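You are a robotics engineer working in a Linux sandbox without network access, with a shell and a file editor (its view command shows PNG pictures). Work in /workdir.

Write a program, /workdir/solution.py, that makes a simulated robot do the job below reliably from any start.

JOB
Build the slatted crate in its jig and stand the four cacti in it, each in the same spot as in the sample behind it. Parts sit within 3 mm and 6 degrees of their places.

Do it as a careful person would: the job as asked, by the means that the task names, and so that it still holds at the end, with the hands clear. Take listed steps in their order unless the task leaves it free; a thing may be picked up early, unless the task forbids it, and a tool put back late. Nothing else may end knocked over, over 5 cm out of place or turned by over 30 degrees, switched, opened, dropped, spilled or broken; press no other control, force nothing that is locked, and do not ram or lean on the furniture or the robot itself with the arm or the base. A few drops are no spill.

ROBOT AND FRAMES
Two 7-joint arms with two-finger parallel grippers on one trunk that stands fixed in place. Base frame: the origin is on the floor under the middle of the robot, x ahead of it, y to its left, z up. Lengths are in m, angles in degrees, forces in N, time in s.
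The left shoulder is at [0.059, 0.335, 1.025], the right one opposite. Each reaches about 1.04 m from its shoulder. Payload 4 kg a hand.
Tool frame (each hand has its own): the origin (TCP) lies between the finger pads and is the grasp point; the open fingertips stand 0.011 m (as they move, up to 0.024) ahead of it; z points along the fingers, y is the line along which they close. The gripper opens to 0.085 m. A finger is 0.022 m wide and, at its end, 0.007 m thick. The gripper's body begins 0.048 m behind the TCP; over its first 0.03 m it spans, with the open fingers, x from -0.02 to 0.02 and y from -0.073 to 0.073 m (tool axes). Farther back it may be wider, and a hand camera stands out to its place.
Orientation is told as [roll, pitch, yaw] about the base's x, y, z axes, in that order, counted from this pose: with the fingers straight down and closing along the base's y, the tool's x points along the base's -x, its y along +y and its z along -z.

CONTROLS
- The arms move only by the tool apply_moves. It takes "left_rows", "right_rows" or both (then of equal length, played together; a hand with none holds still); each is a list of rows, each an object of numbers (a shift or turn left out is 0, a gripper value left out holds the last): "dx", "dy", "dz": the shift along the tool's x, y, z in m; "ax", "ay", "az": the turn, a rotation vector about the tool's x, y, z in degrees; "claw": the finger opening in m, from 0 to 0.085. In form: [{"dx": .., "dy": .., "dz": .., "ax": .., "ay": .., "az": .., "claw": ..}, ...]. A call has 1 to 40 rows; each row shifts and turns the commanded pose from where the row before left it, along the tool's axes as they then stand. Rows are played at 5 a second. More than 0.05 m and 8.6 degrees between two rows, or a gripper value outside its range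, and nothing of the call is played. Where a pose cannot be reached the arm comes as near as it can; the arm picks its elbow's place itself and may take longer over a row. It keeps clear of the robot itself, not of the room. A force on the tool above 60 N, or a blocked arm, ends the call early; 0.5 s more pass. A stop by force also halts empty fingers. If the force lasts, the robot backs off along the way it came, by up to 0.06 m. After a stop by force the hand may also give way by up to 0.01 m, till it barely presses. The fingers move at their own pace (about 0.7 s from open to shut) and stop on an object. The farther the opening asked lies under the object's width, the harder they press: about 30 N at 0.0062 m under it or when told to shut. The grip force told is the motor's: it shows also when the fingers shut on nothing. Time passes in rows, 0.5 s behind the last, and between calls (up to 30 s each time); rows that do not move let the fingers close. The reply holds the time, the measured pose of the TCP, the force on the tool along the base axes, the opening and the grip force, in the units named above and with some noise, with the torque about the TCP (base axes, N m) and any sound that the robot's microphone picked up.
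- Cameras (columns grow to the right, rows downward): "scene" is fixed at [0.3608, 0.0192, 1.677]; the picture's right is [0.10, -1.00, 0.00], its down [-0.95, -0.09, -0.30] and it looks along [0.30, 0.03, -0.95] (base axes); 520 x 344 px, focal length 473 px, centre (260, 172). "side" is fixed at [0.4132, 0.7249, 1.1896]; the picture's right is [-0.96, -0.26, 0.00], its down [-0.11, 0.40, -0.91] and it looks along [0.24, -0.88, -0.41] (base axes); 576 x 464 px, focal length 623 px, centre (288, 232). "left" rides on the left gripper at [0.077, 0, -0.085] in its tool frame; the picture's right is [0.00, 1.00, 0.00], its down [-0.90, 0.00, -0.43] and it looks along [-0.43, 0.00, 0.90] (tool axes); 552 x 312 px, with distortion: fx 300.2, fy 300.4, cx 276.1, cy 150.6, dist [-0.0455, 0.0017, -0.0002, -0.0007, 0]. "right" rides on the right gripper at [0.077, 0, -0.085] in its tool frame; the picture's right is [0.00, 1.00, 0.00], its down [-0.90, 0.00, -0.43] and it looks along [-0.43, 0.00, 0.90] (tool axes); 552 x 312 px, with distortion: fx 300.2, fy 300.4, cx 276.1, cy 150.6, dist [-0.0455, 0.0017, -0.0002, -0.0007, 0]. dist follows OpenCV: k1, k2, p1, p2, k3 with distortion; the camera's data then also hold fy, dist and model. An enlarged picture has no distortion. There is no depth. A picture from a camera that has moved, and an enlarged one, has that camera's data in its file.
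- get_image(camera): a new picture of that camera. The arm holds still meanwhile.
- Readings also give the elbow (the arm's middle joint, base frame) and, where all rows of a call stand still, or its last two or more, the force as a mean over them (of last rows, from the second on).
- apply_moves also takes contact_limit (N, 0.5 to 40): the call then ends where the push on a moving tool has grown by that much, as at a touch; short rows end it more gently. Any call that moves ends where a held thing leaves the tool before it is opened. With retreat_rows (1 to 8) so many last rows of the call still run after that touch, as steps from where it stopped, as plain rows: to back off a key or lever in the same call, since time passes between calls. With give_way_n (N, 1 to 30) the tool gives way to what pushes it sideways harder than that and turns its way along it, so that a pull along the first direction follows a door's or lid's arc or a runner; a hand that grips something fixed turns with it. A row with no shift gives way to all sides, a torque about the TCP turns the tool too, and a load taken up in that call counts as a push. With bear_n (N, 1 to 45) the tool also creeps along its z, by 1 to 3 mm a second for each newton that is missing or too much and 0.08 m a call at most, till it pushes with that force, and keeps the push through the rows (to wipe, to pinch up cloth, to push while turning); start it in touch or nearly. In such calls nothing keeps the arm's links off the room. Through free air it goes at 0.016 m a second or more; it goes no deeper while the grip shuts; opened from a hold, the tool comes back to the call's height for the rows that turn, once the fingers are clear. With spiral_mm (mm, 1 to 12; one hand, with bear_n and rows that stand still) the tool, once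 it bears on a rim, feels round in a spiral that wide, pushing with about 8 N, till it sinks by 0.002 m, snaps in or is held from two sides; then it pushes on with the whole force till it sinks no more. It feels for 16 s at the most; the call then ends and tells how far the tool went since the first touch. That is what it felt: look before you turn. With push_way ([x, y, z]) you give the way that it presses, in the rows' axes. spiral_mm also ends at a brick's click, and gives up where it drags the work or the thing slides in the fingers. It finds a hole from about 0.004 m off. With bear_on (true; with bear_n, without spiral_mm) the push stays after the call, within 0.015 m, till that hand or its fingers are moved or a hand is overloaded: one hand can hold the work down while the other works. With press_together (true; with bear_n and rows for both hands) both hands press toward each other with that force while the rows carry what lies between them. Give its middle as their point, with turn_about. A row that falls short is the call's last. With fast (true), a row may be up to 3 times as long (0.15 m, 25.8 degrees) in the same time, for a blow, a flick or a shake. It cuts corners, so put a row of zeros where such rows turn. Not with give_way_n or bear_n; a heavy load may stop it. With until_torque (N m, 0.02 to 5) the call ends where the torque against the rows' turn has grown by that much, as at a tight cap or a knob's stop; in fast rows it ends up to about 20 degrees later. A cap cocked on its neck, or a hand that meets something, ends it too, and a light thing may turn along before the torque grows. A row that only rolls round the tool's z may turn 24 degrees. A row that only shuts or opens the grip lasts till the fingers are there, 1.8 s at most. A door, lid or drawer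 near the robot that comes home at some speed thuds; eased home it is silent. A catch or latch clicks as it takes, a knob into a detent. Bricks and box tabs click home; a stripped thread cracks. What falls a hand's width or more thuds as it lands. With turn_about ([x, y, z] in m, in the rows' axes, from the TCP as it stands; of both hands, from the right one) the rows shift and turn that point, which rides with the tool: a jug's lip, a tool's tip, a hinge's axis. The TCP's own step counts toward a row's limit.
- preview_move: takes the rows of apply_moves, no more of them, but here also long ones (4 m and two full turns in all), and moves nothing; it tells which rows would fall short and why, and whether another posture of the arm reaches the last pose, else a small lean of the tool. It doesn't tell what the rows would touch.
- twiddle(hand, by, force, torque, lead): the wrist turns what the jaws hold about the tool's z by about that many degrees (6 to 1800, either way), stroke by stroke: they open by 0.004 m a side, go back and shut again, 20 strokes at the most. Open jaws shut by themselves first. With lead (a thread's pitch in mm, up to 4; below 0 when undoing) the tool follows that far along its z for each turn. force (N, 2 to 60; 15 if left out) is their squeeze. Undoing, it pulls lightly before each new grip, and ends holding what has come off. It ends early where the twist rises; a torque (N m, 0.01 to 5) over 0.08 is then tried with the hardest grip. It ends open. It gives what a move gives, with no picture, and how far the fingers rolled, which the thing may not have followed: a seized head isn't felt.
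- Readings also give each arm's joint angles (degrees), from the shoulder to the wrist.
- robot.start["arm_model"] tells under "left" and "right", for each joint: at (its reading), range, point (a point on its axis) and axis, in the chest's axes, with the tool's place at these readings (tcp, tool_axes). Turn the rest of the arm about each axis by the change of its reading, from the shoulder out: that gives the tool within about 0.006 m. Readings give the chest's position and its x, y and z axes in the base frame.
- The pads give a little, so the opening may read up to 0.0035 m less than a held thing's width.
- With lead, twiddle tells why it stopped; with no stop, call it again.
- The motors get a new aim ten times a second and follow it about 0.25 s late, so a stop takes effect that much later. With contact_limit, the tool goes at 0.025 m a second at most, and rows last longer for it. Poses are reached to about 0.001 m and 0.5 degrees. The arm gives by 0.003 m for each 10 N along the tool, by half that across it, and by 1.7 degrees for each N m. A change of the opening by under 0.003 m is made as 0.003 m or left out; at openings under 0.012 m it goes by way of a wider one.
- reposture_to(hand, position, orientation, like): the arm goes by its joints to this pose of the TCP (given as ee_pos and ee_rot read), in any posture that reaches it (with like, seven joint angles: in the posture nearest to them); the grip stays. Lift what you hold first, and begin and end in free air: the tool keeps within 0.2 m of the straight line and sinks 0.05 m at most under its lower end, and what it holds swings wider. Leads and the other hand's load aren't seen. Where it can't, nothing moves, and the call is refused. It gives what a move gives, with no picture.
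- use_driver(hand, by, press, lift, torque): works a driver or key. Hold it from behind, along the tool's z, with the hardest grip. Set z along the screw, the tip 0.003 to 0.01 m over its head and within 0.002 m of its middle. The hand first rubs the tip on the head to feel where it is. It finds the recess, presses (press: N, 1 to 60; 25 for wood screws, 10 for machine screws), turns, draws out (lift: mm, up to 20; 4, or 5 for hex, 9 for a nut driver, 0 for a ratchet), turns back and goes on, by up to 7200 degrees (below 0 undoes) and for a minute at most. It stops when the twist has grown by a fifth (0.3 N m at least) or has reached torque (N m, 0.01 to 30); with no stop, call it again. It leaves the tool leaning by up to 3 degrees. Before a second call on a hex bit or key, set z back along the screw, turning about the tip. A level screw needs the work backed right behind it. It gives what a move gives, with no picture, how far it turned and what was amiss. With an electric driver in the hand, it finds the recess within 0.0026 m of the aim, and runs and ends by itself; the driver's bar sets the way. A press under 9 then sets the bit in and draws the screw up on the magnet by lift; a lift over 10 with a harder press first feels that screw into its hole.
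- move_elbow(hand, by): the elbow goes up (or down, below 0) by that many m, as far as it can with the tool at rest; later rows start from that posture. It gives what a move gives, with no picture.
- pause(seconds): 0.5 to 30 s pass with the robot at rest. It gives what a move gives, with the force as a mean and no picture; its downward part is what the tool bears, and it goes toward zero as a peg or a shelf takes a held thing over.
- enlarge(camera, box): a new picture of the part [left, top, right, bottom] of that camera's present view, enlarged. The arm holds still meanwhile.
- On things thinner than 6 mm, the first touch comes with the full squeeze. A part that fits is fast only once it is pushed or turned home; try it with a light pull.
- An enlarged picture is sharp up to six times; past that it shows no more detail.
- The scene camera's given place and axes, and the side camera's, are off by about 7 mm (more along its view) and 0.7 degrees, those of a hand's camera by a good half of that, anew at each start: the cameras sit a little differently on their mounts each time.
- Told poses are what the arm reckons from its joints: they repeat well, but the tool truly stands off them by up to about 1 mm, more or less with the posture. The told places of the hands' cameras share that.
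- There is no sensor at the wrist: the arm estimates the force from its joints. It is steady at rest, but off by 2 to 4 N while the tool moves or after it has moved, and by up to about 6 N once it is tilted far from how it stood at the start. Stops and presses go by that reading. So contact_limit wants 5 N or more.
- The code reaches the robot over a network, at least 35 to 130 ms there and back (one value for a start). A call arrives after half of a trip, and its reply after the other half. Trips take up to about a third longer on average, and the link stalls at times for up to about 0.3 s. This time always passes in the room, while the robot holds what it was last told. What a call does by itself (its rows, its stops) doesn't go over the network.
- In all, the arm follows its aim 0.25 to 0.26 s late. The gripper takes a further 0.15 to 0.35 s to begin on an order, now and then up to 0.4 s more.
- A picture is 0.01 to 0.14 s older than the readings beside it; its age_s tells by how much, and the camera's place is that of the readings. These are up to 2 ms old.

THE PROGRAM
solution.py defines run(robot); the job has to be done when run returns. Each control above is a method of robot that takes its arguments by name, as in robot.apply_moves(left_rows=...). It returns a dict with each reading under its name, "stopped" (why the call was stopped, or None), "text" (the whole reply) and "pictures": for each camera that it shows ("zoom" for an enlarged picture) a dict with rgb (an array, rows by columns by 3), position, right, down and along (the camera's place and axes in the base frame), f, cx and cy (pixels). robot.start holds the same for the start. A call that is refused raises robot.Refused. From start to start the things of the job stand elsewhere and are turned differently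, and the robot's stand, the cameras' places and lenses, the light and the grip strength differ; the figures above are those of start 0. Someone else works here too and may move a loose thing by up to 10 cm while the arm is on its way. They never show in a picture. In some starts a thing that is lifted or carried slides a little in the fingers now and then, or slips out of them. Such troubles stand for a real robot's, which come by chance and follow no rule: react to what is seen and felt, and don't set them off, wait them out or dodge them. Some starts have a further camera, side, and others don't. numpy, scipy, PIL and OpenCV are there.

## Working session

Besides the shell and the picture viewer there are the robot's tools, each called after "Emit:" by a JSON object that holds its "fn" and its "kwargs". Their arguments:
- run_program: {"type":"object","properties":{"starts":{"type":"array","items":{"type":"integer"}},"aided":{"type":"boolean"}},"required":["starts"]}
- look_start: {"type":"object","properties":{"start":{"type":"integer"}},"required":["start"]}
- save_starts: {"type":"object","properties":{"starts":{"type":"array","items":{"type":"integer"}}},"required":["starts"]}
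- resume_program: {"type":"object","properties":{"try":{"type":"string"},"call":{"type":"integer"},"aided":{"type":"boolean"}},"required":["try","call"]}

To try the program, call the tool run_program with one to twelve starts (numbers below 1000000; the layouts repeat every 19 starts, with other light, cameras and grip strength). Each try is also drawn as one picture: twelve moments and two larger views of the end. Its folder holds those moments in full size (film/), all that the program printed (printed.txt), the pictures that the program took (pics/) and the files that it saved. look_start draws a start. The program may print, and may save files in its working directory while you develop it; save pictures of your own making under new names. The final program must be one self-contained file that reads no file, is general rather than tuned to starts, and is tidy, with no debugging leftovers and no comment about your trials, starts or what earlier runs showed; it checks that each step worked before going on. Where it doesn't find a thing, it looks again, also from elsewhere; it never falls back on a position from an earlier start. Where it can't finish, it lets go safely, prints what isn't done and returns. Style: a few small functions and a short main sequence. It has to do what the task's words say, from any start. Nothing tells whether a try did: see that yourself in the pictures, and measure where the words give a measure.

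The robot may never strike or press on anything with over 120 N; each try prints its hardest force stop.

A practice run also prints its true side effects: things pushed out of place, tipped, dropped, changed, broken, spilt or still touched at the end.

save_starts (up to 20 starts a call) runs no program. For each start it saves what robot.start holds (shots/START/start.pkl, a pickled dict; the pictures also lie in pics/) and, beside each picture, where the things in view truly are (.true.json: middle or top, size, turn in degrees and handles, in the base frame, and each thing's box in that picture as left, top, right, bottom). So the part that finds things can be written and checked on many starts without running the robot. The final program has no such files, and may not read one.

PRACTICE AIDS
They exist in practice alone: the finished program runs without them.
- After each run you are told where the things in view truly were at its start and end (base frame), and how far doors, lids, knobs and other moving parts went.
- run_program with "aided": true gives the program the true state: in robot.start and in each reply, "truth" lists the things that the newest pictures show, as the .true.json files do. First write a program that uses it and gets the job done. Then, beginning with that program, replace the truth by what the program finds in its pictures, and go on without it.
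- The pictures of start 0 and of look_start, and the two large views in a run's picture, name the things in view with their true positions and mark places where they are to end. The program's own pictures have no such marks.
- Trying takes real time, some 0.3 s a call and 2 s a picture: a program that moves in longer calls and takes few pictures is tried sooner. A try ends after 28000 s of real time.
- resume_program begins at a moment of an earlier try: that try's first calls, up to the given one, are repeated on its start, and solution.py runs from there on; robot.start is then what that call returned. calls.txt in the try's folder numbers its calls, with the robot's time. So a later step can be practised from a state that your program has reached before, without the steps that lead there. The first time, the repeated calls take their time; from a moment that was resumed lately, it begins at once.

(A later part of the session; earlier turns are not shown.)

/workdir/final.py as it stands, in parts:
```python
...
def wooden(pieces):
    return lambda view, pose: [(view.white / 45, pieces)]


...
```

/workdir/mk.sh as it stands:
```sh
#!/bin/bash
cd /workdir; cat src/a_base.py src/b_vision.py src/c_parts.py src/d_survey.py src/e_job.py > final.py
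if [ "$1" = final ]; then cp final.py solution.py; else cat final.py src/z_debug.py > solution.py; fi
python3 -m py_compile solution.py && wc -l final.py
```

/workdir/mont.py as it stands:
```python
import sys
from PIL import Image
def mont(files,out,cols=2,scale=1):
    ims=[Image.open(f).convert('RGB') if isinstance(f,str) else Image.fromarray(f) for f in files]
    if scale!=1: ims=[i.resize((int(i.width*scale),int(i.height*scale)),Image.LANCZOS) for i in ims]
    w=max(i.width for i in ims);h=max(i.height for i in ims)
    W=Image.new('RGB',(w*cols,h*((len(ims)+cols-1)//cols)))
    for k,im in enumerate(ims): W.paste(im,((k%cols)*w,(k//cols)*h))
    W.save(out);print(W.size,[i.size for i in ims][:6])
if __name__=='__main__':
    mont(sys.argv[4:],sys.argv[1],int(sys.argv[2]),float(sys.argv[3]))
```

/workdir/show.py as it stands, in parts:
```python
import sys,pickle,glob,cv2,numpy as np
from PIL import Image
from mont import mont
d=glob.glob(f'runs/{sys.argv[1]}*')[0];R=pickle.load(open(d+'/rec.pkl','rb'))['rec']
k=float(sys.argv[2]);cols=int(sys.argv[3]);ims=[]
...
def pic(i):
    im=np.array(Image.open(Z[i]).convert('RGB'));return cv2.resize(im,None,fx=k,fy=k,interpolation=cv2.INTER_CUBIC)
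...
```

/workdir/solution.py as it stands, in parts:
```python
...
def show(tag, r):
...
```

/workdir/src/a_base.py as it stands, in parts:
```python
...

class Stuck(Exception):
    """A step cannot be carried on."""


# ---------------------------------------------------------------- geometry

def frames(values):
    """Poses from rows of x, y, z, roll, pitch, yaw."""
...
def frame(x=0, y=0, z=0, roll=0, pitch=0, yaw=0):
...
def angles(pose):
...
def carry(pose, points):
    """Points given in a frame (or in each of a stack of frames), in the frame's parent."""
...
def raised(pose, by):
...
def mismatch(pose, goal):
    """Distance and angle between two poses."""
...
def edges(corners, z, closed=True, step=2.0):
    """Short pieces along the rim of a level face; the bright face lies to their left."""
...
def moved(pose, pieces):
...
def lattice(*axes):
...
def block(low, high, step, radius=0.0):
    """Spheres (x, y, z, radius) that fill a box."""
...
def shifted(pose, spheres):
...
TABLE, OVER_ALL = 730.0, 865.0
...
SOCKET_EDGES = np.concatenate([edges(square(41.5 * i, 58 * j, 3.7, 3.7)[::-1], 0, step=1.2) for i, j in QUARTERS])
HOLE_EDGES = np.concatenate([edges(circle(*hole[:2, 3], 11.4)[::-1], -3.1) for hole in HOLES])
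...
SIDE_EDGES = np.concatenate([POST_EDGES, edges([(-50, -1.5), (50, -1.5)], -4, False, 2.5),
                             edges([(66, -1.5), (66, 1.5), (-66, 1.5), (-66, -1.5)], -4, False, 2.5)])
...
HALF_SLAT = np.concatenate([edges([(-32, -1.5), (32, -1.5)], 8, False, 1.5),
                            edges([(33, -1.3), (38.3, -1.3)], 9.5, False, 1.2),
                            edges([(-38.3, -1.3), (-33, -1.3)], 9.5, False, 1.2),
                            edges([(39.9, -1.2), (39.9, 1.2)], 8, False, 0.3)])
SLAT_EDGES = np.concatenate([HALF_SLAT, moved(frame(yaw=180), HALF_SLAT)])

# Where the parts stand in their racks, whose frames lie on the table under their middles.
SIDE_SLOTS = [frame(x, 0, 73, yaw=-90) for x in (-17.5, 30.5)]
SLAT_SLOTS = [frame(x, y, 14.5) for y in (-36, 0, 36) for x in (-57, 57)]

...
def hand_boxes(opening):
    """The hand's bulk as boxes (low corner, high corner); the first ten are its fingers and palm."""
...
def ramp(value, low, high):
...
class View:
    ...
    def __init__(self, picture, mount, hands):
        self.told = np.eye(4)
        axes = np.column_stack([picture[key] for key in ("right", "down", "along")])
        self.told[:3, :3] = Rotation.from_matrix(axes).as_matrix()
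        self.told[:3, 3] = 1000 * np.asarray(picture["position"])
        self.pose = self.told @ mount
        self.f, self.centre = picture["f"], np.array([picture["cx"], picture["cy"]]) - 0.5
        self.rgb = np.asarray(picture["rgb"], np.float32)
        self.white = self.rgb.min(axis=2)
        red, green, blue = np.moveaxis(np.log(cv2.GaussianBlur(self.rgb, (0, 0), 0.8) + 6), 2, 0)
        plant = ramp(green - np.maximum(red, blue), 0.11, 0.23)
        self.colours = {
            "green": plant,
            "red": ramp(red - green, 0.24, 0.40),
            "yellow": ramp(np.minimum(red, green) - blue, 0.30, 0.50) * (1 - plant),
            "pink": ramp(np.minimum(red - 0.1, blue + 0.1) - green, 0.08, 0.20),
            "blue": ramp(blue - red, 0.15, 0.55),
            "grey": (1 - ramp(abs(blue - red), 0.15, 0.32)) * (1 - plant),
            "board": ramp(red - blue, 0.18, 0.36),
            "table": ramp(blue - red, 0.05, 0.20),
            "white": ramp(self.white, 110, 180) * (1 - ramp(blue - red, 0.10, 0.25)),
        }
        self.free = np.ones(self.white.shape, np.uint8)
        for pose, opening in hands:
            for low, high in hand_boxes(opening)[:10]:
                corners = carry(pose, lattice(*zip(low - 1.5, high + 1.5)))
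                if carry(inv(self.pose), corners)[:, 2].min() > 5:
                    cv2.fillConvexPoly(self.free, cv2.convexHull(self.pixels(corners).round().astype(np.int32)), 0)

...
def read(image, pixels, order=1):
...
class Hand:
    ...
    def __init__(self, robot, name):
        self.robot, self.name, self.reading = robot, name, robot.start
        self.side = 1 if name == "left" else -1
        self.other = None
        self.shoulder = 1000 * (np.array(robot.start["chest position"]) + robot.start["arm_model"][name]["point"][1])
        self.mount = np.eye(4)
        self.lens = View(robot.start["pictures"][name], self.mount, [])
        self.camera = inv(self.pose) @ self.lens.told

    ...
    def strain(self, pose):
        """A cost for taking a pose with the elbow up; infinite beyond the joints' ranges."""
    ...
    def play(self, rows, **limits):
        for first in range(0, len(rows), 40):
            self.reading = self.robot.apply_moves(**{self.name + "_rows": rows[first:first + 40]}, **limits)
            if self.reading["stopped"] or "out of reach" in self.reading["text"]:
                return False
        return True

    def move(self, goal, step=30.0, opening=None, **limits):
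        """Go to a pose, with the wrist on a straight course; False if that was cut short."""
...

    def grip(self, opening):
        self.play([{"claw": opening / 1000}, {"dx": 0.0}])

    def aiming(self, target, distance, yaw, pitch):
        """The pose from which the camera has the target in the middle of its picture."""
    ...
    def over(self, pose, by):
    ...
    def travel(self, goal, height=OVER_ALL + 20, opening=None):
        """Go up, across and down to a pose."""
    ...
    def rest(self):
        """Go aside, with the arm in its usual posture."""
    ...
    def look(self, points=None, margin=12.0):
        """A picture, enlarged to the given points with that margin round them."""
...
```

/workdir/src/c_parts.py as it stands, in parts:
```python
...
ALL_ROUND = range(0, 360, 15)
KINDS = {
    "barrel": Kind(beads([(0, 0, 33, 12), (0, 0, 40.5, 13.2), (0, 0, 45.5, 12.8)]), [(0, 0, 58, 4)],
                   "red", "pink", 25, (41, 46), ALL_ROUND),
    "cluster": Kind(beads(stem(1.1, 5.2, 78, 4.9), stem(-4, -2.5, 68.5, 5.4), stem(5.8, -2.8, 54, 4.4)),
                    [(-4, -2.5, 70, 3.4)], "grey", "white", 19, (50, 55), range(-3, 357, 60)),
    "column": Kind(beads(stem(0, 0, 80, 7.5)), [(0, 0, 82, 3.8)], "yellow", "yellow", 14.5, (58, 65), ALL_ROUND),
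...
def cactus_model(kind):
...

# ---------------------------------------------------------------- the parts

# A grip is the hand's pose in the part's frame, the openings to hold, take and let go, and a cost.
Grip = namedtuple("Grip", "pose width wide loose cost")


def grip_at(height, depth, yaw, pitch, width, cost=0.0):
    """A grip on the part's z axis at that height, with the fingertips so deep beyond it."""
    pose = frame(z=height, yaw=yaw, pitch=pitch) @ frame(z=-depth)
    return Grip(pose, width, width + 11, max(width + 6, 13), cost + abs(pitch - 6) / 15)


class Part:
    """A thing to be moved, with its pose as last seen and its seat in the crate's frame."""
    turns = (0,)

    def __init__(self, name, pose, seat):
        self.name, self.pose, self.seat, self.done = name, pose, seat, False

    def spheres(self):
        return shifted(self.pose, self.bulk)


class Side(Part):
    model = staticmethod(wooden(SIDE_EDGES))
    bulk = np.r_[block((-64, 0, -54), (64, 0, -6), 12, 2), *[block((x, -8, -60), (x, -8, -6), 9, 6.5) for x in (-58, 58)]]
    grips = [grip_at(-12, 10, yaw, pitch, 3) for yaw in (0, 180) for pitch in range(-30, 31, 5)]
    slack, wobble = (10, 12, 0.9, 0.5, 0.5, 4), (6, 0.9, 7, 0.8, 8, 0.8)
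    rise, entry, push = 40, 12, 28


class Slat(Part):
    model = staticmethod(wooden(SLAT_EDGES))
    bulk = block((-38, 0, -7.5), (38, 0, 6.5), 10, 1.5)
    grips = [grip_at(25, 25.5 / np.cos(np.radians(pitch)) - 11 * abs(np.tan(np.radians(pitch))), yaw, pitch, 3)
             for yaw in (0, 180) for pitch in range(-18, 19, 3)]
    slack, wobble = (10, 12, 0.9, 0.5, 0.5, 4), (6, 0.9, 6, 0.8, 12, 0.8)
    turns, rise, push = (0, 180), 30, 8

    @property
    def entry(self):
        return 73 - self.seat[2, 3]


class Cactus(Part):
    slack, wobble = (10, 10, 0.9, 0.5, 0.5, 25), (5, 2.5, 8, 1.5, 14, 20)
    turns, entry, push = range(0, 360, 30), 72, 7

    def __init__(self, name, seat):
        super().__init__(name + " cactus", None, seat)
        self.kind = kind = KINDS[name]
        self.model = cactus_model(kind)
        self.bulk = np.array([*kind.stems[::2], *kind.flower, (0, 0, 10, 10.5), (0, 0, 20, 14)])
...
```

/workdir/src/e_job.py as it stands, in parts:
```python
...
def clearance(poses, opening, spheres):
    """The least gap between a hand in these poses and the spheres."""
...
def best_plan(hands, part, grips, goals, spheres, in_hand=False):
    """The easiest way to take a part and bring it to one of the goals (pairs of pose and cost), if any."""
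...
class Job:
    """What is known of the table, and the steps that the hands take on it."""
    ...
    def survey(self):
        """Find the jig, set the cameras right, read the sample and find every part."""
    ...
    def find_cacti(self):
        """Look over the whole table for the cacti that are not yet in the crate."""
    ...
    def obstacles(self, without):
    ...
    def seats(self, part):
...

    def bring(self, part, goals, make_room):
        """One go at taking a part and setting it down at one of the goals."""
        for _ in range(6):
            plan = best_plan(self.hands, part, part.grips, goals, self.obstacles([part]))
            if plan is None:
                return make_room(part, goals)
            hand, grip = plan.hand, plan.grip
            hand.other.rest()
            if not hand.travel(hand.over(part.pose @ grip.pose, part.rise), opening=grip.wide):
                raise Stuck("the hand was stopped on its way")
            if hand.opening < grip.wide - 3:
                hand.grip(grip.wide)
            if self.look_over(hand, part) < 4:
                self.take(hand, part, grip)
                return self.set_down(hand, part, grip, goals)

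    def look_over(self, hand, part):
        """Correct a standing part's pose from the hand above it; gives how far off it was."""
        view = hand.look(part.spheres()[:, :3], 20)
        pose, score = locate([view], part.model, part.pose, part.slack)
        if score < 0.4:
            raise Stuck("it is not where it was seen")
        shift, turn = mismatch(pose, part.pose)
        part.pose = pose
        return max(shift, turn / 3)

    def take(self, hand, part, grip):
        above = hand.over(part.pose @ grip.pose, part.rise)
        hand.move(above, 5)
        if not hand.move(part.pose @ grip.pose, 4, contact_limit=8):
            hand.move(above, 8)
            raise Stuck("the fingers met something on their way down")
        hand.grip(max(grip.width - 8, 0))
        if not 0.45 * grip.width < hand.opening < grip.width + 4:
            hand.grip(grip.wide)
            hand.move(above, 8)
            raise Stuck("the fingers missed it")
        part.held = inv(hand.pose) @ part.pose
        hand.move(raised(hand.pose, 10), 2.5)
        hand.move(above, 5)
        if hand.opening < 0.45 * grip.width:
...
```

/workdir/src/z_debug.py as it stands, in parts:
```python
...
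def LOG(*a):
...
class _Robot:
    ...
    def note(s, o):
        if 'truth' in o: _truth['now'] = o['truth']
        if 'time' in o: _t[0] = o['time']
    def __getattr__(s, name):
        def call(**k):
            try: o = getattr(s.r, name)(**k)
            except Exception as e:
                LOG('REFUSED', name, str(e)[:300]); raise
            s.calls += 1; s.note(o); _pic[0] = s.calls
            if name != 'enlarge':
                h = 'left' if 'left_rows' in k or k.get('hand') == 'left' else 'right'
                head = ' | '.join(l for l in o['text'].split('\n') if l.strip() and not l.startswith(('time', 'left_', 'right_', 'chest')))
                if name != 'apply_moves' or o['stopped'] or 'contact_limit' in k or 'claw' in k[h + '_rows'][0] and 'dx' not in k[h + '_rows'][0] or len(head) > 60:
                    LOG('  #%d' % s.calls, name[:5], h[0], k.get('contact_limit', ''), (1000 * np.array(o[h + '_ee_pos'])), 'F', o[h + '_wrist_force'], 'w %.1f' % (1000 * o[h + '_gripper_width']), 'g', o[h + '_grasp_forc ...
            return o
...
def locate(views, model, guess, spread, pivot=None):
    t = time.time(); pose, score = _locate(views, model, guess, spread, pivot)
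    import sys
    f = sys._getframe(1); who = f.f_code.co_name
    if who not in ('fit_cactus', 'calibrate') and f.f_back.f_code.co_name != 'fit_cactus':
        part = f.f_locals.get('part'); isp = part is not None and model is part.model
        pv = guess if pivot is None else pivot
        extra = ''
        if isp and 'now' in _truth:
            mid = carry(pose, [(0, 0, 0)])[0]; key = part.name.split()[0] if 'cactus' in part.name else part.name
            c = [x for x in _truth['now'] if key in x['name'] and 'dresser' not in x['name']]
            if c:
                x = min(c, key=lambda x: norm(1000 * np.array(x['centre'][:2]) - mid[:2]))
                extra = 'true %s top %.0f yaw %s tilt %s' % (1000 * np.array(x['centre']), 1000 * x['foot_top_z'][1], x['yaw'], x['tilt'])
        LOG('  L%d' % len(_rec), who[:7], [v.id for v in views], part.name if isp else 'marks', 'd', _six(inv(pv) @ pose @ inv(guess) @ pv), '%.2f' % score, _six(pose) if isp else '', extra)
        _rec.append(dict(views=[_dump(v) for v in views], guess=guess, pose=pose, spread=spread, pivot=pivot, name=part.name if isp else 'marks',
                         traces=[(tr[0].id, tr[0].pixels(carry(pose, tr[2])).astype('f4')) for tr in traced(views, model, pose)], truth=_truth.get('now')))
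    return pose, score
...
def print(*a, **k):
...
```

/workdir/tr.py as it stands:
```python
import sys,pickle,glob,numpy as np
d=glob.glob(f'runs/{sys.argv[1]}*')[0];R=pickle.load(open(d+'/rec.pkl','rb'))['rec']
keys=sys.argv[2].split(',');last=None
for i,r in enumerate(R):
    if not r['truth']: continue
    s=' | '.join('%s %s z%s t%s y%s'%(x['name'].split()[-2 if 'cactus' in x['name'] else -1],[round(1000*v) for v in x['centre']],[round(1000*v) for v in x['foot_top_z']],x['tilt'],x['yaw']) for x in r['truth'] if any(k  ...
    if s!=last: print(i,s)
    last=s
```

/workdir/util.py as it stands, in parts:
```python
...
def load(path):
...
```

```bash
cd /workdir && python3 - <<'EOF'
import re
def sub(path, a, b, n=1):
    s=open(path).read(); assert s.count(a)>=1, (path,a); open(path,'w').write(s.replace(a,b) if n==0 else s.replace(a,b,n))
A='src/a_base.py'
sub(A,'''class Stuck(Exception):
    """A step cannot be carried on."""
''','''class Stuck(Exception):
    """A step cannot be carried on."""


class Lost(Stuck):
    """A part is not where it was last known to be."""
''')
sub(A,'''        self.other = None
''','''        self.other = self.load = None
''')
sub(A,'''            if self.reading["stopped"] or "out of reach" in self.reading["text"]:
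''','''            if self.load and self.opening < 0.45 * self.load.width:
                self.load = None
                raise Lost("it slipped out of the fingers")
            if self.reading["stopped"] or "out of reach" in self.reading["text"]:
''')
sub(A,'''    def grip(self, opening):
        self.play(''','''    def feel(self, goal, step, force):
        """Move until a touch of that force, and leave no push behind; False if there was such a touch."""
        free = self.move(goal, step, contact_limit=force)
        if free and mismatch(self.pose, goal)[0] > 1.8:
            self.move(frame(*(self.pose - goal)[:3, 3]) @ self.pose)
        return free

    def grip(self, opening):
        self.load = None
        self.play(''')
sub(A,'''            "white": ramp(self.white, 110, 180) * (1 - ramp(blue - red, 0.10, 0.25)),
''','''            "white": ramp(self.white, 110, 180) * (1 - ramp(blue - red, 0.10, 0.25)),
            "plain": (1 - ramp(blue - red, 0.0, 0.35)) * (1 - ramp(red - blue, 0.2, 0.5)) * (1 - plant),
''')
sub(A,'''SLAT_EDGES = np.concatenate([HALF_SLAT, moved(frame(yaw=180), HALF_SLAT)])
''','''SLAT_EDGES = np.concatenate([HALF_SLAT, moved(frame(yaw=180), HALF_SLAT)])
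SLAT_RIM = np.concatenate([moved(frame(roll=90) @ frame(yaw=yaw), edges(line, 0, False, step)) for yaw in (0, 180)
                           for line, step in (([(-32, -8), (32, -8)], 1.5), ([(39.9, -7.5), (39.9, 7.5)], 0.5),
                                              ([(33.5, -9.5), (38, -9.5)], 1), ([(-38, -9.5), (-33.5, -9.5)], 1))])
''')
C='src/c_parts.py'
sub(C,'''# ---------------------------------------------------------------- the parts
''','''# ---------------------------------------------------------------- the parts

def slat_outline(view, pose):
    """A held slat's outline against the table: the edges between a face in sight and one out of sight."""
    eye, found = carry(inv(pose), [view.pose[:3, 3]])[0], []
    for face in (-1, 1):
        pieces = SLAT_RIM[:, ::-face] + [0, 1.4 * face, 0]
        sight = eye - pieces[:, 0]
        flat = face * sight[:, 1] > 0
        rim = (np.cross(pieces[:, 1] - pieces[:, 0], (0, face, 0)) * sight).sum(axis=1) > 0
        found += [pieces[flat & ~rim], pieces[rim & ~flat, ::-1]]
    return [(1.3 * view.colours["plain"], np.concatenate(found))]

''')
s=open(C).read()
i=s.index('class Part:')
s=s[:i]+'''class Part:
    """A thing to be moved, with its pose as last seen and its seat in the crate's frame.

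    slack and wobble bound how far it may be off on the table and in the hand; rise is the lift that
    frees it, entry the height over its seat at which it is lined up, and leeway how far above its
    seat it may be let go."""
    turns, leeway = (0,), 3

    def __init__(self, name, pose, seat):
        self.name, self.pose, self.seat, self.done = name, pose, seat, False

    def spheres(self):
        return shifted(self.pose, self.bulk)


class Side(Part):
    model = outline = staticmethod(wooden(SIDE_EDGES))
    bulk = np.concatenate([block((-64, 0, -54), (64, 0, -6), 12, 2)]
                          + [block((x, -8, -60), (x, -8, -6), 9, 6.5) for x in (-58, 58)])
    grips = [grip_at(-12, 10, yaw, pitch, 3) for yaw in (0, 180) for pitch in range(-30, 31, 5)]
    slack, wobble = (10, 12, 0.9, 0.5, 0.5, 4), (6, 0.9, 9, 0.8, 8, 0.8)
    rise, entry = 40, 18


class Slat(Part):
    model, outline = staticmethod(wooden(SLAT_EDGES)), staticmethod(slat_outline)
    bulk = block((-38, 0, -7.5), (38, 0, 6.5), 10, 1.5)
    grips = [grip_at(25, 26.5 / np.cos(np.radians(pitch)) - 11 * abs(np.tan(np.radians(pitch))), yaw, pitch, 3)
             for yaw in (0, 180) for pitch in range(-18, 19, 3)]
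    slack, wobble = (10, 12, 0.9, 0.5, 0.5, 4), (8, 0.9, 8, 0.8, 16, 0.8)
    turns, rise, leeway = (0, 180), 30, 10

    @property
    def entry(self):
        return 75 - self.seat[2, 3]


class Cactus(Part):
    slack, wobble = (10, 10, 0.9, 0.5, 0.5, 25), (5, 2.5, 9, 1.5, 14, 20)
    turns, entry = range(0, 360, 30), 76

    def __init__(self, name, seat):
        super().__init__(name + " cactus", None, seat)
        self.kind = kind = KINDS[name]
        self.model = self.outline = cactus_model(kind)
        self.bulk = np.array([*kind.stems[::2], *kind.flower, (0, 0, 10, 10.5), (0, 0, 20, 14)])
        self.rise = (self.bulk[:, 2] + self.bulk[:, 3]).max() - kind.heights[0] + 24
        self.grips = [grip_at(height, 12, yaw, pitch, kind.width, 0.5 * shallow) for yaw in kind.turns
                      for shallow, height in enumerate(kind.heights) for pitch in range(-40, 41, 8)]
        self.grips += [grip_at(22, 8, yaw, pitch, 27, 2) for yaw in ALL_ROUND for pitch in (-48, 48)]
'''
open(C,'w').write(s)
E='src/e_job.py'
s=open(E).read()
i=s.index('    def bring(self');
s=s[:i]+'''    def bring(self, part, goals, make_room):
        """One go at taking a part and setting it down at one of the goals."""
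        for _ in range(6):
            plan = best_plan(self.hands, part, part.grips, goals, self.obstacles([part]))
            if plan is None:
                return make_room(part, goals)
            hand, grip = plan.hand, plan.grip
            hand.other.rest()
            if not hand.travel(hand.over(part.pose @ grip.pose, part.rise), opening=grip.wide):
                raise Stuck("the hand was stopped on its way")
            if abs(hand.opening - grip.wide) > 3:
                hand.grip(grip.wide)
            if self.look_over(hand, part) < 4:
                self.take(hand, part, grip)
                return self.set_down(hand, part, plan.goal)

    def look_over(self, hand, part):
        """Correct a standing part's pose from the hand above it; gives how far off it was."""
        view = hand.look(part.spheres()[:, :3], 20)
        pose, score = locate([view], part.model, part.pose, part.slack)
        if score < 0.4:
            raise Lost("it is not where it was seen")
        shift, turn = mismatch(pose, part.pose)
        part.pose = pose
        return max(shift, turn / 3)

    def take(self, hand, part, grip):
        above = hand.over(part.pose @ grip.pose, part.rise)
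        hand.move(above, 5)
        if not hand.feel(part.pose @ grip.pose, 4, 8):
            hand.move(above, 8)
            raise Stuck("the fingers met something on their way down")
        hand.grip(max(grip.width - 8, 0))
        if not 0.45 * grip.width < hand.opening < grip.width + 4:
            hand.grip(grip.wide)
            hand.move(above, 8)
            raise Lost("the fingers missed it")
        hand.load, part.held = grip, inv(hand.pose) @ part.pose
        hand.move(raised(hand.pose, 10), 2.5)
        hand.move(above, 5)

    def watch(self, hand, target):
        """Bring the other hand's camera to where it sees a point at this hand's fingers from the side."""
        watcher = hand.other
        body = shifted(hand.pose, np.concatenate([block(low, high, 25) for low, high in hand_boxes(hand.opening)]))

        def cost(pose):
            cramped = max(35 - clearance([pose], 6, body), 0)
            distance = norm(pose[:3, 3] - target)
            return watcher.strain(pose) / 4 + cramped + distance / 200 - 2 * abs(pose[:3, 0] @ hand.pose[:3, 1])

        best = min((watcher.aiming(target, distance, yaw * watcher.side, -22)
                    for yaw in (0, 20, 270, 295) for distance in (340, 390, 450)), key=cost)
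        if mismatch(watcher.pose, best)[0] > 15:
            watcher.travel(best, opening=6)

    def sight(self, hand, points):
        """A picture of the crate and some points, and how far the crate seems to stand off in it."""
        view = hand.look(np.r_[points, carry(self.crate, lattice([-48, 48], [-62, 62], [0, 59]))], 8)
        marks = [moved(side.seat, SIDE_EDGES) if side.done else SOCKET_EDGES[SOCKET_EDGES[:, 0, 0] * side.seat[0, 3] > 0]
                 for side in self.parts[:2]]
        pose, _ = locate([view], wooden(np.concatenate([HOLE_EDGES] + marks)), self.crate, (3.5, 3.5, 1.5, 0.1, 0.1, 0.8))
        return view, pose @ inv(self.crate)

    def measure(self, hand, part):
        """See how the part lies in the hand; gives how far the crate seems to stand off from here."""
        start = hand.pose
        own, offset = self.sight(hand, carry(start @ part.held, part.bulk[:, :3]))
        if isinstance(part, Slat):
            # Wood does not show against wood, so a slat is held out over the table for this.
            hand.travel(frame(-115, 0, 40) @ start, start[2, 3] + 40)
            own = hand.look(carry(hand.pose @ part.held, part.bulk[:, :3]))
        guess = hand.pose @ part.held
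        points = carry(guess, part.bulk[:, :3])
        self.watch(hand, (points.mean(axis=0) + (start @ part.held)[:3, 3]) / 2 - [0, 0, 10])
        other, other_offset = self.sight(hand.other, points)
        other.pose = offset @ inv(other_offset) @ other.pose
        pivot = frame(*carry(hand.pose, [(0, 0, 10)])[0], yaw=angles(hand.pose)[2])
        pose, score = locate([own, other], part.outline, guess, part.wobble, pivot)
        if score < 0.25:
            raise Stuck("it cannot be seen in the hand")
        part.held = inv(hand.pose) @ pose
        return offset

    def lower(self, hand, part, goal):
        """Lower the held part by touch; True if it comes down as far as its goal."""
        seat = goal @ inv(part.held)
        if hand.feel(raised(seat, 3), 4, 7):
            hand.feel(raised(seat, -6), 1.5, 7)
        return hand.pose[2, 3] - seat[2, 3] < part.leeway

    def set_down(self, hand, part, goal):
        """Carry the held part over a goal, line it up by sight, lower it by touch and let go."""
        height = OVER_ALL + hand.pose[2, 3] - (shifted(hand.pose @ part.held, part.bulk) @ [0, 0, 1, -1]).min()
        hand.travel(raised(goal, part.entry) @ inv(part.held), height)
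        for _ in range(10):
            before = part.held
            offset = self.measure(hand, part)
            if isinstance(part, Cactus):
                goal = goal @ frame(yaw=angles(inv(before) @ part.held)[2])
            above = raised(offset @ goal, part.entry) @ inv(part.held)
            hand.travel(above, hand.pose[2, 3])
            if norm(carry(before, part.bulk[:, :3]) - carry(part.held, part.bulk[:, :3]), axis=1).max() > 2.5:
                continue
            hand.move(above, 4)
            if self.lower(hand, part, offset @ goal):
                break
            hand.move(above, 4)
        else:
            raise Stuck("it will not go in")
        hand.grip(hand.load.loose)
        part.pose = goal
        hand.move(raised(hand.pose, part.entry), 8)
        self.sight(hand, goal[None, :3, 3])
        self.sight(hand.other, goal[None, :3, 3])
        hand.other.rest()
        return True

    def install(self, part):
        for _ in range(6):
            try:
                if part.pose is None:
                    self.find_cacti()
                elif self.bring(part, self.seats(part), self.clear_the_way):
                    part.done = True
                    return
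            except Stuck as reason:
                print(f"{part.name}: {reason}")
                if any(hand.load for hand in self.hands):
                    break
                if isinstance(reason, Lost) and isinstance(part, Cactus):
                    self.find_cacti()
        raise Stuck(f"the {part.name} is not in its place")


def run(robot):
    job = Job(robot)
    try:
        job.survey()
        for part in job.parts:
            job.install(part)
    except Stuck as reason:
        print("Not done:", reason)
    for hand in job.hands:
        hand.rest()
'''
open(E,'w').write(s)
Z='src/z_debug.py'
sub(Z,"isp = part is not None and model is part.model","isp = part is not None and model in (part.model, part.outline)")
sub(Z,"('time', 'left_', 'right_', 'chest')","('time', 'left_', 'right_', 'chest', 'left joints', 'right joints')")
sub(Z,"""        if 'truth' in o: _truth['now'] = o['truth']
        if 'time' in o: _t[0] = o['time']
""","""        if 'time' in o: _t[0] = o['time']
        if 'truth' in o:
            _truth['now'] = o['truth']
            for x in o['truth']:
                if 'cactus' in x['name']:
                    c = 1000 * np.array(x['centre']); old = _truth.get(x['name']); _truth[x['name']] = c
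                    if old is not None and norm(old - c) > 4 and x['foot_top_z'][0] < 0.735: LOG('MOVED', x['name'], old, c, 'tilt', x['tilt'])
""")
EOF
./mk.sh
```

```text
977 final.py
```

Emit:
{"fn": "run_program", "kwargs": {"starts": [16,3,7,14], "aided": true}}

```text
start 16: the program ran to its end; ended at 790 s after 534 calls; force stops 0; side effects: crate barrel is still touched; picture: runs/015_start16/film.png
truly, at the start (base frame, m): slatted crate side middle [0.726, -0.135, 0.769], turned -90.0 degrees; slatted crate side middle [0.774, -0.135, 0.769], turned -90.0 degrees; eared end slat middle [0.626, 0.281, 0.744], turned -90.0 degrees; eared end slat middle [0.626, 0.245, 0.744], turned -90.0 degrees; eared end slat middle [0.626, 0.209, 0.744], turned -90.0 degrees; eared end slat middle [0.74, 0.281, 0.744], turned -90.0 degrees; eared end slat middle [0.74, 0.245, 0.744], turned -90.0 degrees; eared end slat middle [0.74, 0.209, 0.744], turned -90.0 degrees; big potted barrel cactus middle [0.577, 0.111, 0.76], turned 159.0 degrees; big potted cluster cactus middle [0.597, -0.006, 0.77], turned -15.0 degrees; big potted saguaro cactus middle [0.582, -0.21, 0.777], turned 175.0 degrees; big potted column cactus middle [0.624, -0.123, 0.772], turned -45.0 degrees; crate floor middle [0.678, 0.06, 0.742], turned -90.0 degrees; dresser cornice middle [0.537, 0.45, 0.739], turned -90.0 degrees; dresser shelf middle [0.601, 0.435, 0.748], turned -90.0 degrees; dresser shelf middle [0.659, 0.435, 0.748], turned -90.0 degrees
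truly, at the end (base frame, m): slatted crate side middle [0.633, 0.059, 0.773], turned 90.0 degrees; slatted crate side middle [0.721, 0.059, 0.773], turned -90.0 degrees; eared end slat middle [0.677, 0.001, 0.795], turned -90.0 degrees; eared end slat middle [0.678, 0.001, 0.776], turned -90.0 degrees; eared end slat middle [0.678, 0.001, 0.757], turned -90.0 degrees; eared end slat middle [0.675, 0.117, 0.806], turned -90.0 degrees; eared end slat middle [0.676, 0.117, 0.777], turned -90.0 degrees; eared end slat middle [0.677, 0.117, 0.758], turned -90.0 degrees; big potted barrel cactus middle [0.447, 0.358, 1.013], turned 178.0 degrees; big potted cluster cactus middle [0.597, -0.006, 0.77], turned -15.0 degrees; big potted saguaro cactus middle [0.582, -0.21, 0.777], turned 175.0 degrees; big potted column cactus middle [0.624, -0.123, 0.772], turned -45.0 degrees; dresser cornice middle [0.537, 0.45, 0.739], turned -90.0 degrees; dresser shelf middle [0.601, 0.435, 0.748], turned -90.0 degrees; dresser shelf middle [0.659, 0.435, 0.748], turned -90.0 degrees; plate rack middle [0.74, 0.435, 0.787], turned -90.0 degrees
barrel cactus: it is not where it was seen
barrel cactus: it cannot be seen in the hand
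Not done: the barrel cactus is not in its place

start 3: the program ran to its end; ended at 1436 s after 991 calls; force stops 0; side effects: none; picture: runs/015_start3/film.png
truly, at the start (base frame, m): slatted crate side middle [0.727, -0.135, 0.769], turned -90.0 degrees; slatted crate side middle [0.775, -0.135, 0.769], turned -90.0 degrees; eared end slat middle [0.626, 0.281, 0.744], turned -90.0 degrees; eared end slat middle [0.626, 0.245, 0.744], turned -90.0 degrees; eared end slat middle [0.626, 0.209, 0.744], turned -90.0 degrees; eared end slat middle [0.74, 0.281, 0.744], turned -90.0 degrees; eared end slat middle [0.74, 0.245, 0.744], turned -90.0 degrees; eared end slat middle [0.74, 0.209, 0.744], turned -90.0 degrees; big potted barrel cactus middle [0.529, -0.147, 0.76], turned -141.0 degrees; big potted cluster cactus middle [0.644, -0.049, 0.77], turned -152.0 degrees; big potted saguaro cactus middle [0.528, 0.032, 0.777], turned -56.0 degrees; big potted column cactus middle [0.521, 0.162, 0.772], turned -138.0 degrees; dresser shelf middle [0.601, 0.435, 0.748], turned -90.0 degrees; dresser cornice middle [0.537, 0.45, 0.739], turned -90.0 degrees; dresser shelf middle [0.659, 0.435, 0.748], turned -90.0 degrees; plate rack middle [0.74, 0.435, 0.787], turned -90.0 degrees
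truly, at the end (base frame, m): slatted crate side middle [0.633, 0.06, 0.773], turned 90.0 degrees; slatted crate side middle [0.722, 0.061, 0.773], turned -90.0 degrees; eared end slat middle [0.677, 0.002, 0.795], turned -90.0 degrees; eared end slat middle [0.678, 0.002, 0.776], turned -90.0 degrees; eared end slat middle [0.678, 0.003, 0.757], turned -90.0 degrees; eared end slat middle [0.678, 0.118, 0.795], turned -90.0 degrees; eared end slat middle [0.677, 0.118, 0.776], turned -90.0 degrees; eared end slat middle [0.677, 0.118, 0.757], turned -90.0 degrees; big potted barrel cactus middle [0.529, -0.147, 0.76], turned -141.0 degrees; big potted cluster cactus middle [0.644, -0.049, 0.77], turned -152.0 degrees; big potted saguaro cactus middle [0.528, 0.032, 0.777], turned -56.0 degrees; big potted column cactus middle [0.521, 0.162, 0.772], turned -138.0 degrees; dresser cornice middle [0.537, 0.45, 0.739], turned -90.0 degrees; dresser shelf middle [0.601, 0.435, 0.748], turned -90.0 degrees; dresser shelf middle [0.659, 0.435, 0.748], turned -90.0 degrees; plate rack middle [0.74, 0.435, 0.787], turned -90.0 degrees
barrel cactus: it is not where it was seen
barrel cactus: it is not where it was seen
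barrel cactus: it is not where it was seen
barrel cactus: it is not where it was seen
barrel cactus: it is not where it was seen
barrel cactus: it is not where it was seen
Not done: the barrel cactus is not in its place

start 7: the program ran to its end; ended at 878 s after 549 calls; force stops 0; side effects: crate barrel is still touched; picture: runs/015_start7/film.png
truly, at the start (base frame, m): slatted crate side middle [0.727, -0.235, 0.769], turned -90.0 degrees; slatted crate side middle [0.775, -0.235, 0.769], turned -90.0 degrees; eared end slat middle [0.626, 0.181, 0.744], turned -90.0 degrees; eared end slat middle [0.626, 0.145, 0.744], turned -90.0 degrees; eared end slat middle [0.626, 0.109, 0.744], turned -90.0 degrees; eared end slat middle [0.74, 0.181, 0.744], turned -90.0 degrees; eared end slat middle [0.74, 0.145, 0.744], turned -90.0 degrees; eared end slat middle [0.74, 0.109, 0.744], turned -90.0 degrees; big potted barrel cactus middle [0.529, -0.092, 0.76], turned 3.0 degrees; big potted cluster cactus middle [0.653, -0.175, 0.77], turned -149.0 degrees; big potted saguaro cactus middle [0.519, -0.03, 0.777], turned -167.0 degrees; big potted column cactus middle [0.566, 0.032, 0.772], turned -39.0 degrees; dresser shelf middle [0.601, 0.335, 0.748], turned -90.0 degrees; dresser cornice middle [0.537, 0.35, 0.739], turned -90.0 degrees; dresser shelf middle [0.659, 0.335, 0.748], turned -90.0 degrees; plate rack middle [0.74, 0.335, 0.787], turned -90.0 degrees
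truly, at the end (base frame, m): slatted crate side middle [0.634, -0.041, 0.773], turned 90.0 degrees; slatted crate side middle [0.722, -0.04, 0.773], turned -90.0 degrees; eared end slat middle [0.678, -0.099, 0.795], turned -90.0 degrees; eared end slat middle [0.679, -0.099, 0.776], turned -90.0 degrees; eared end slat middle [0.678, -0.099, 0.757], turned -90.0 degrees; eared end slat middle [0.677, 0.017, 0.795], turned -90.0 degrees; eared end slat middle [0.678, 0.017, 0.776], turned -90.0 degrees; eared end slat middle [0.677, 0.017, 0.757], turned -90.0 degrees; big potted barrel cactus middle [0.441, -0.358, 1.013], turned 78.0 degrees; big potted cluster cactus middle [0.653, -0.175, 0.77], turned -149.0 degrees; big potted saguaro cactus middle [0.519, -0.03, 0.777], turned -167.0 degrees; big potted column cactus middle [0.566, 0.032, 0.772], turned -39.0 degrees; dresser cornice middle [0.537, 0.35, 0.739], turned -90.0 degrees; dresser shelf middle [0.601, 0.335, 0.748], turned -90.0 degrees; dresser shelf middle [0.659, 0.335, 0.748], turned -90.0 degrees; dresser base middle [0.668, 0.525, 0.765], turned -90.0 degrees
end slat: it slipped out of the fingers
end slat: it slipped out of the fingers
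end slat: it slipped out of the fingers
barrel cactus: it cannot be seen in the hand
Not done: the barrel cactus is not in its place

start 14: the program ran to its end; ended at 258 s after 201 calls; force stops 0; side effects: crate wall is still touched; picture: runs/015_start14/film.png
truly, at the start (base frame, m): slatted crate side middle [0.726, -0.185, 0.769], turned -90.0 degrees; slatted crate side middle [0.774, -0.185, 0.769], turned -90.0 degrees; eared end slat middle [0.626, 0.231, 0.744], turned -90.0 degrees; eared end slat middle [0.626, 0.195, 0.744], turned -90.0 degrees; eared end slat middle [0.626, 0.159, 0.744], turned -90.0 degrees; eared end slat middle [0.74, 0.231, 0.744], turned -90.0 degrees; eared end slat middle [0.74, 0.195, 0.744], turned -90.0 degrees; eared end slat middle [0.74, 0.159, 0.744], turned -90.0 degrees; big potted barrel cactus middle [0.683, -0.199, 0.76], turned -130.0 degrees; big potted cluster cactus middle [0.687, -0.108, 0.77], turned 166.0 degrees; big potted saguaro cactus middle [0.765, -0.073, 0.777], turned -170.0 degrees; big potted column cactus middle [0.555, 0.095, 0.772], turned 87.0 degrees; dresser cornice middle [0.537, 0.4, 0.739], turned -90.0 degrees; dresser shelf middle [0.601, 0.385, 0.748], turned -90.0 degrees; dresser shelf middle [0.659, 0.385, 0.748], turned -90.0 degrees; plate rack middle [0.74, 0.385, 0.787], turned -90.0 degrees
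truly, at the end (base frame, m): slatted crate side middle [0.453, -0.368, 1.007], turned -20.0 degrees; slatted crate side middle [0.774, -0.185, 0.769], turned -90.0 degrees; eared end slat middle [0.626, 0.231, 0.744], turned -90.0 degrees; eared end slat middle [0.626, 0.195, 0.744], turned -90.0 degrees; eared end slat middle [0.626, 0.159, 0.744], turned -90.0 degrees; eared end slat middle [0.74, 0.231, 0.744], turned -90.0 degrees; eared end slat middle [0.74, 0.195, 0.744], turned -90.0 degrees; eared end slat middle [0.74, 0.159, 0.744], turned -90.0 degrees; big potted barrel cactus middle [0.683, -0.199, 0.76], turned -130.0 degrees; big potted cluster cactus middle [0.687, -0.108, 0.77], turned 166.0 degrees; big potted saguaro cactus middle [0.765, -0.073, 0.777], turned -170.0 degrees; big potted column cactus middle [0.555, 0.095, 0.772], turned 87.0 degrees; dresser cornice middle [0.537, 0.4, 0.739], turned -90.0 degrees; dresser shelf middle [0.601, 0.385, 0.748], turned -90.0 degrees; dresser shelf middle [0.659, 0.385, 0.748], turned -90.0 degrees; plate rack middle [0.74, 0.385, 0.787], turned -90.0 degrees
side: it will not go in
Not done: the side is not in its place
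```

```bash
cd /workdir; sed -i "s/glob.glob(f'runs\/{sys.argv\[1\]}\*')\[0\]/glob.glob('runs\/'+sys.argv[1].replace(':','*_start')+('' if ':' in sys.argv[1] else '*'))[0]/" show.py tr.py; grep -v " fit \|marks" runs/015_start14/log.txt | sed 's/stopped in row \([0-9]*\).*/STOP\1/' | cut -c1-200 | head -60; tail -1 runs/015_start*/log.txt
```

```text
    8 find_fixture [674.   8. 730.   0.   0.   0.] 0.8140668336753591
   29 calibrate [678.3  10.6 748.1   0.   -0.    0.2]
   55 calibrate [678.5  10.  748.    0.   -0.    0.2]
   71 find_fixture [686. 198. 730.   0.   0.   0.] 0.7678858775081056
   73 find_fixture [ 750. -180.  730.    0.    0.    0.] 0.4450700535464825
   80 find_fixture [ 750. -184.  730.    0.    0.    0.] 0.5115745418225274
   90 read_sample [886.4 -91.7 761.    0.    0.  -18. ] ('saguaro', 'column', 'barrel', 'cluster') 0.7333755048933777
  148 plan side 0.9 right [ -0.    5.  -89.8] [  -0.     5.  -269.8] 3 [628.4  10.1 807. ] 0.1s
  161   L1 look_ov [124] side d [ 1.  -0.5  0.1 -0.   0.   0.1] 0.99 [ 732.7 -185.1  803.1   -0.     0.   -89.7] true [ 726. -185.  769.] top 803 yaw -90.0 tilt 0
  165   #126 apply r 8 [ 733.1 -185.6  805.4] F [-2.9, 0.5, -1.4] w 14.4 g 0.0   
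  167   #127 apply r  [ 733.1 -185.6  805.6] F [-3.0, 0.5, -1.1] w 2.9 g 34.4   
  186   L4 measure [133, 137] side d [ 1.4 -0.3  0.   0.2  0.2  0.2] 0.74 [629.4  11.4 824.9   0.3   0.1  90.4] true [635.  11. 791.] top 825 yaw 90.0 tilt 0
  190   #140 apply r 7 [628.1   9.  817.8] F [-1.9, 0.0, 0.2] w 2.9 g 34.8 STOP5
  192   L7 measure [142, 143] side d [-1.  -0.1 -0.1  0.   0.2  0.2] 0.76 [628.5   9.  825.2  -0.2   0.4  90.6] true [635.   9. 791.] top 825 yaw 90.0 tilt 1
  196   #146 apply r 7 [628.4   8.7 818. ] F [-0.7, -0.6, -0.4] w 2.9 g 34.4 STOP5
  198   L10 measure [148, 149] side d [ 0.4  0.4 -0.2 -0.   0.1  0. ] 0.77 [629.   10.5 825.   -0.2  -0.   90.2] true [635.  10. 791.] top 825 yaw 90.0 tilt 0
  202   #152 apply r 7 [628.4  10.1 818.1] F [-0.3, 1.3, 0.6] w 2.9 g 34.6 STOP5
  203   L13 measure [154, 155] side d [-0.  -0.   0.   0.1 -0.2  0.1] 0.78 [628.1  10.  825.4  -0.2  -0.2  90.3] true [635.  10. 792.] top 825 yaw 90.0 tilt 0
  207   #158 apply r 7 [628.6   8.8 817.4] F [-1.1, 1.0, -0.1] w 2.9 g 34.5 STOP5
  208   L16 measure [160, 161] side d [-0.2  0.1  0.4  0.  -0.3  0. ] 0.78 [628.3   9.5 825.3  -0.2  -0.3  90.2] true [634.   9. 792.] top 826 yaw 90.0 tilt 0
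  213   #164 apply r 7 [629.1  10.2 817.9] F [0.0, -0.2, -0.5] w 2.9 g 34.6 STOP5
  214   L19 measure [166, 167] side d [-0.1  0.  -0.   0.  -0.4  0. ] 0.77 [629.6  10.1 825.1   0.2  -0.1  90.3] true [635.  10. 791.] top 825 yaw 90.0 tilt 0
  218   #170 apply r 7 [628.9  10.2 817.4] F [-1.9, -0.3, 0.7] w 2.9 g 35.1 STOP5
  220   L22 measure [172, 173] side d [ 0.  -0.2  0.4  0.  -0.6 -0. ] 0.81 [629.7  10.  825.2   0.1  -0.7  90.3] true [636.  10. 791.] top 826 yaw 90.0 tilt 1
  224   #176 apply r 7 [629.4  10.6 817.8] F [-1.2, -0.9, 0.7] w 2.9 g 34.4 STOP5
  225   L25 measure [178, 179] side d [ 0.2  0.1 -0.6 -0.  -0.3 -0.1] 0.80 [629.2  10.5 824.1  -0.   -0.1  90.5] true [635.  10. 791.] top 824 yaw 90.0 tilt 0
  229   #182 apply r 7 [628.8  10.9 817.7] F [-0.6, -1.0, 1.2] w 2.9 g 34.8 STOP5
  230   L28 measure [184, 185] side d [0.  0.  0.4 0.1 0.  0. ] 0.78 [629.2  10.9 825.4   0.1  -0.1  90.5] true [635.  10. 792.] top 825 yaw 90.0 tilt 0
  234   #188 apply r 7 [628.3  10.6 817.5] F [-1.0, -1.0, 1.1] w 2.9 g 34.8 STOP5
  236   L31 measure [190, 191] side d [ 0.  -0.2 -0.1  0.  -0.2  0.1] 0.80 [629.8  10.4 825.6   0.1  -0.1  90.3] true [636.  10. 792.] top 826 yaw 90.0 tilt 0
  240   #194 apply r 7 [628.7  10.6 817.1] F [-3.3, -1.6, 6.4] w 2.9 g 34.6   
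  243   #196 apply r 7 [628.2  10.4 816.7] F [-2.4, -0.6, 0.0] w 2.9 g 34.7 STOP5
  244 PRINT side: it will not go in
  244 PRINT Not done: the side is not in its place
  258 real time 253tail: option used in invalid context -- 1
```

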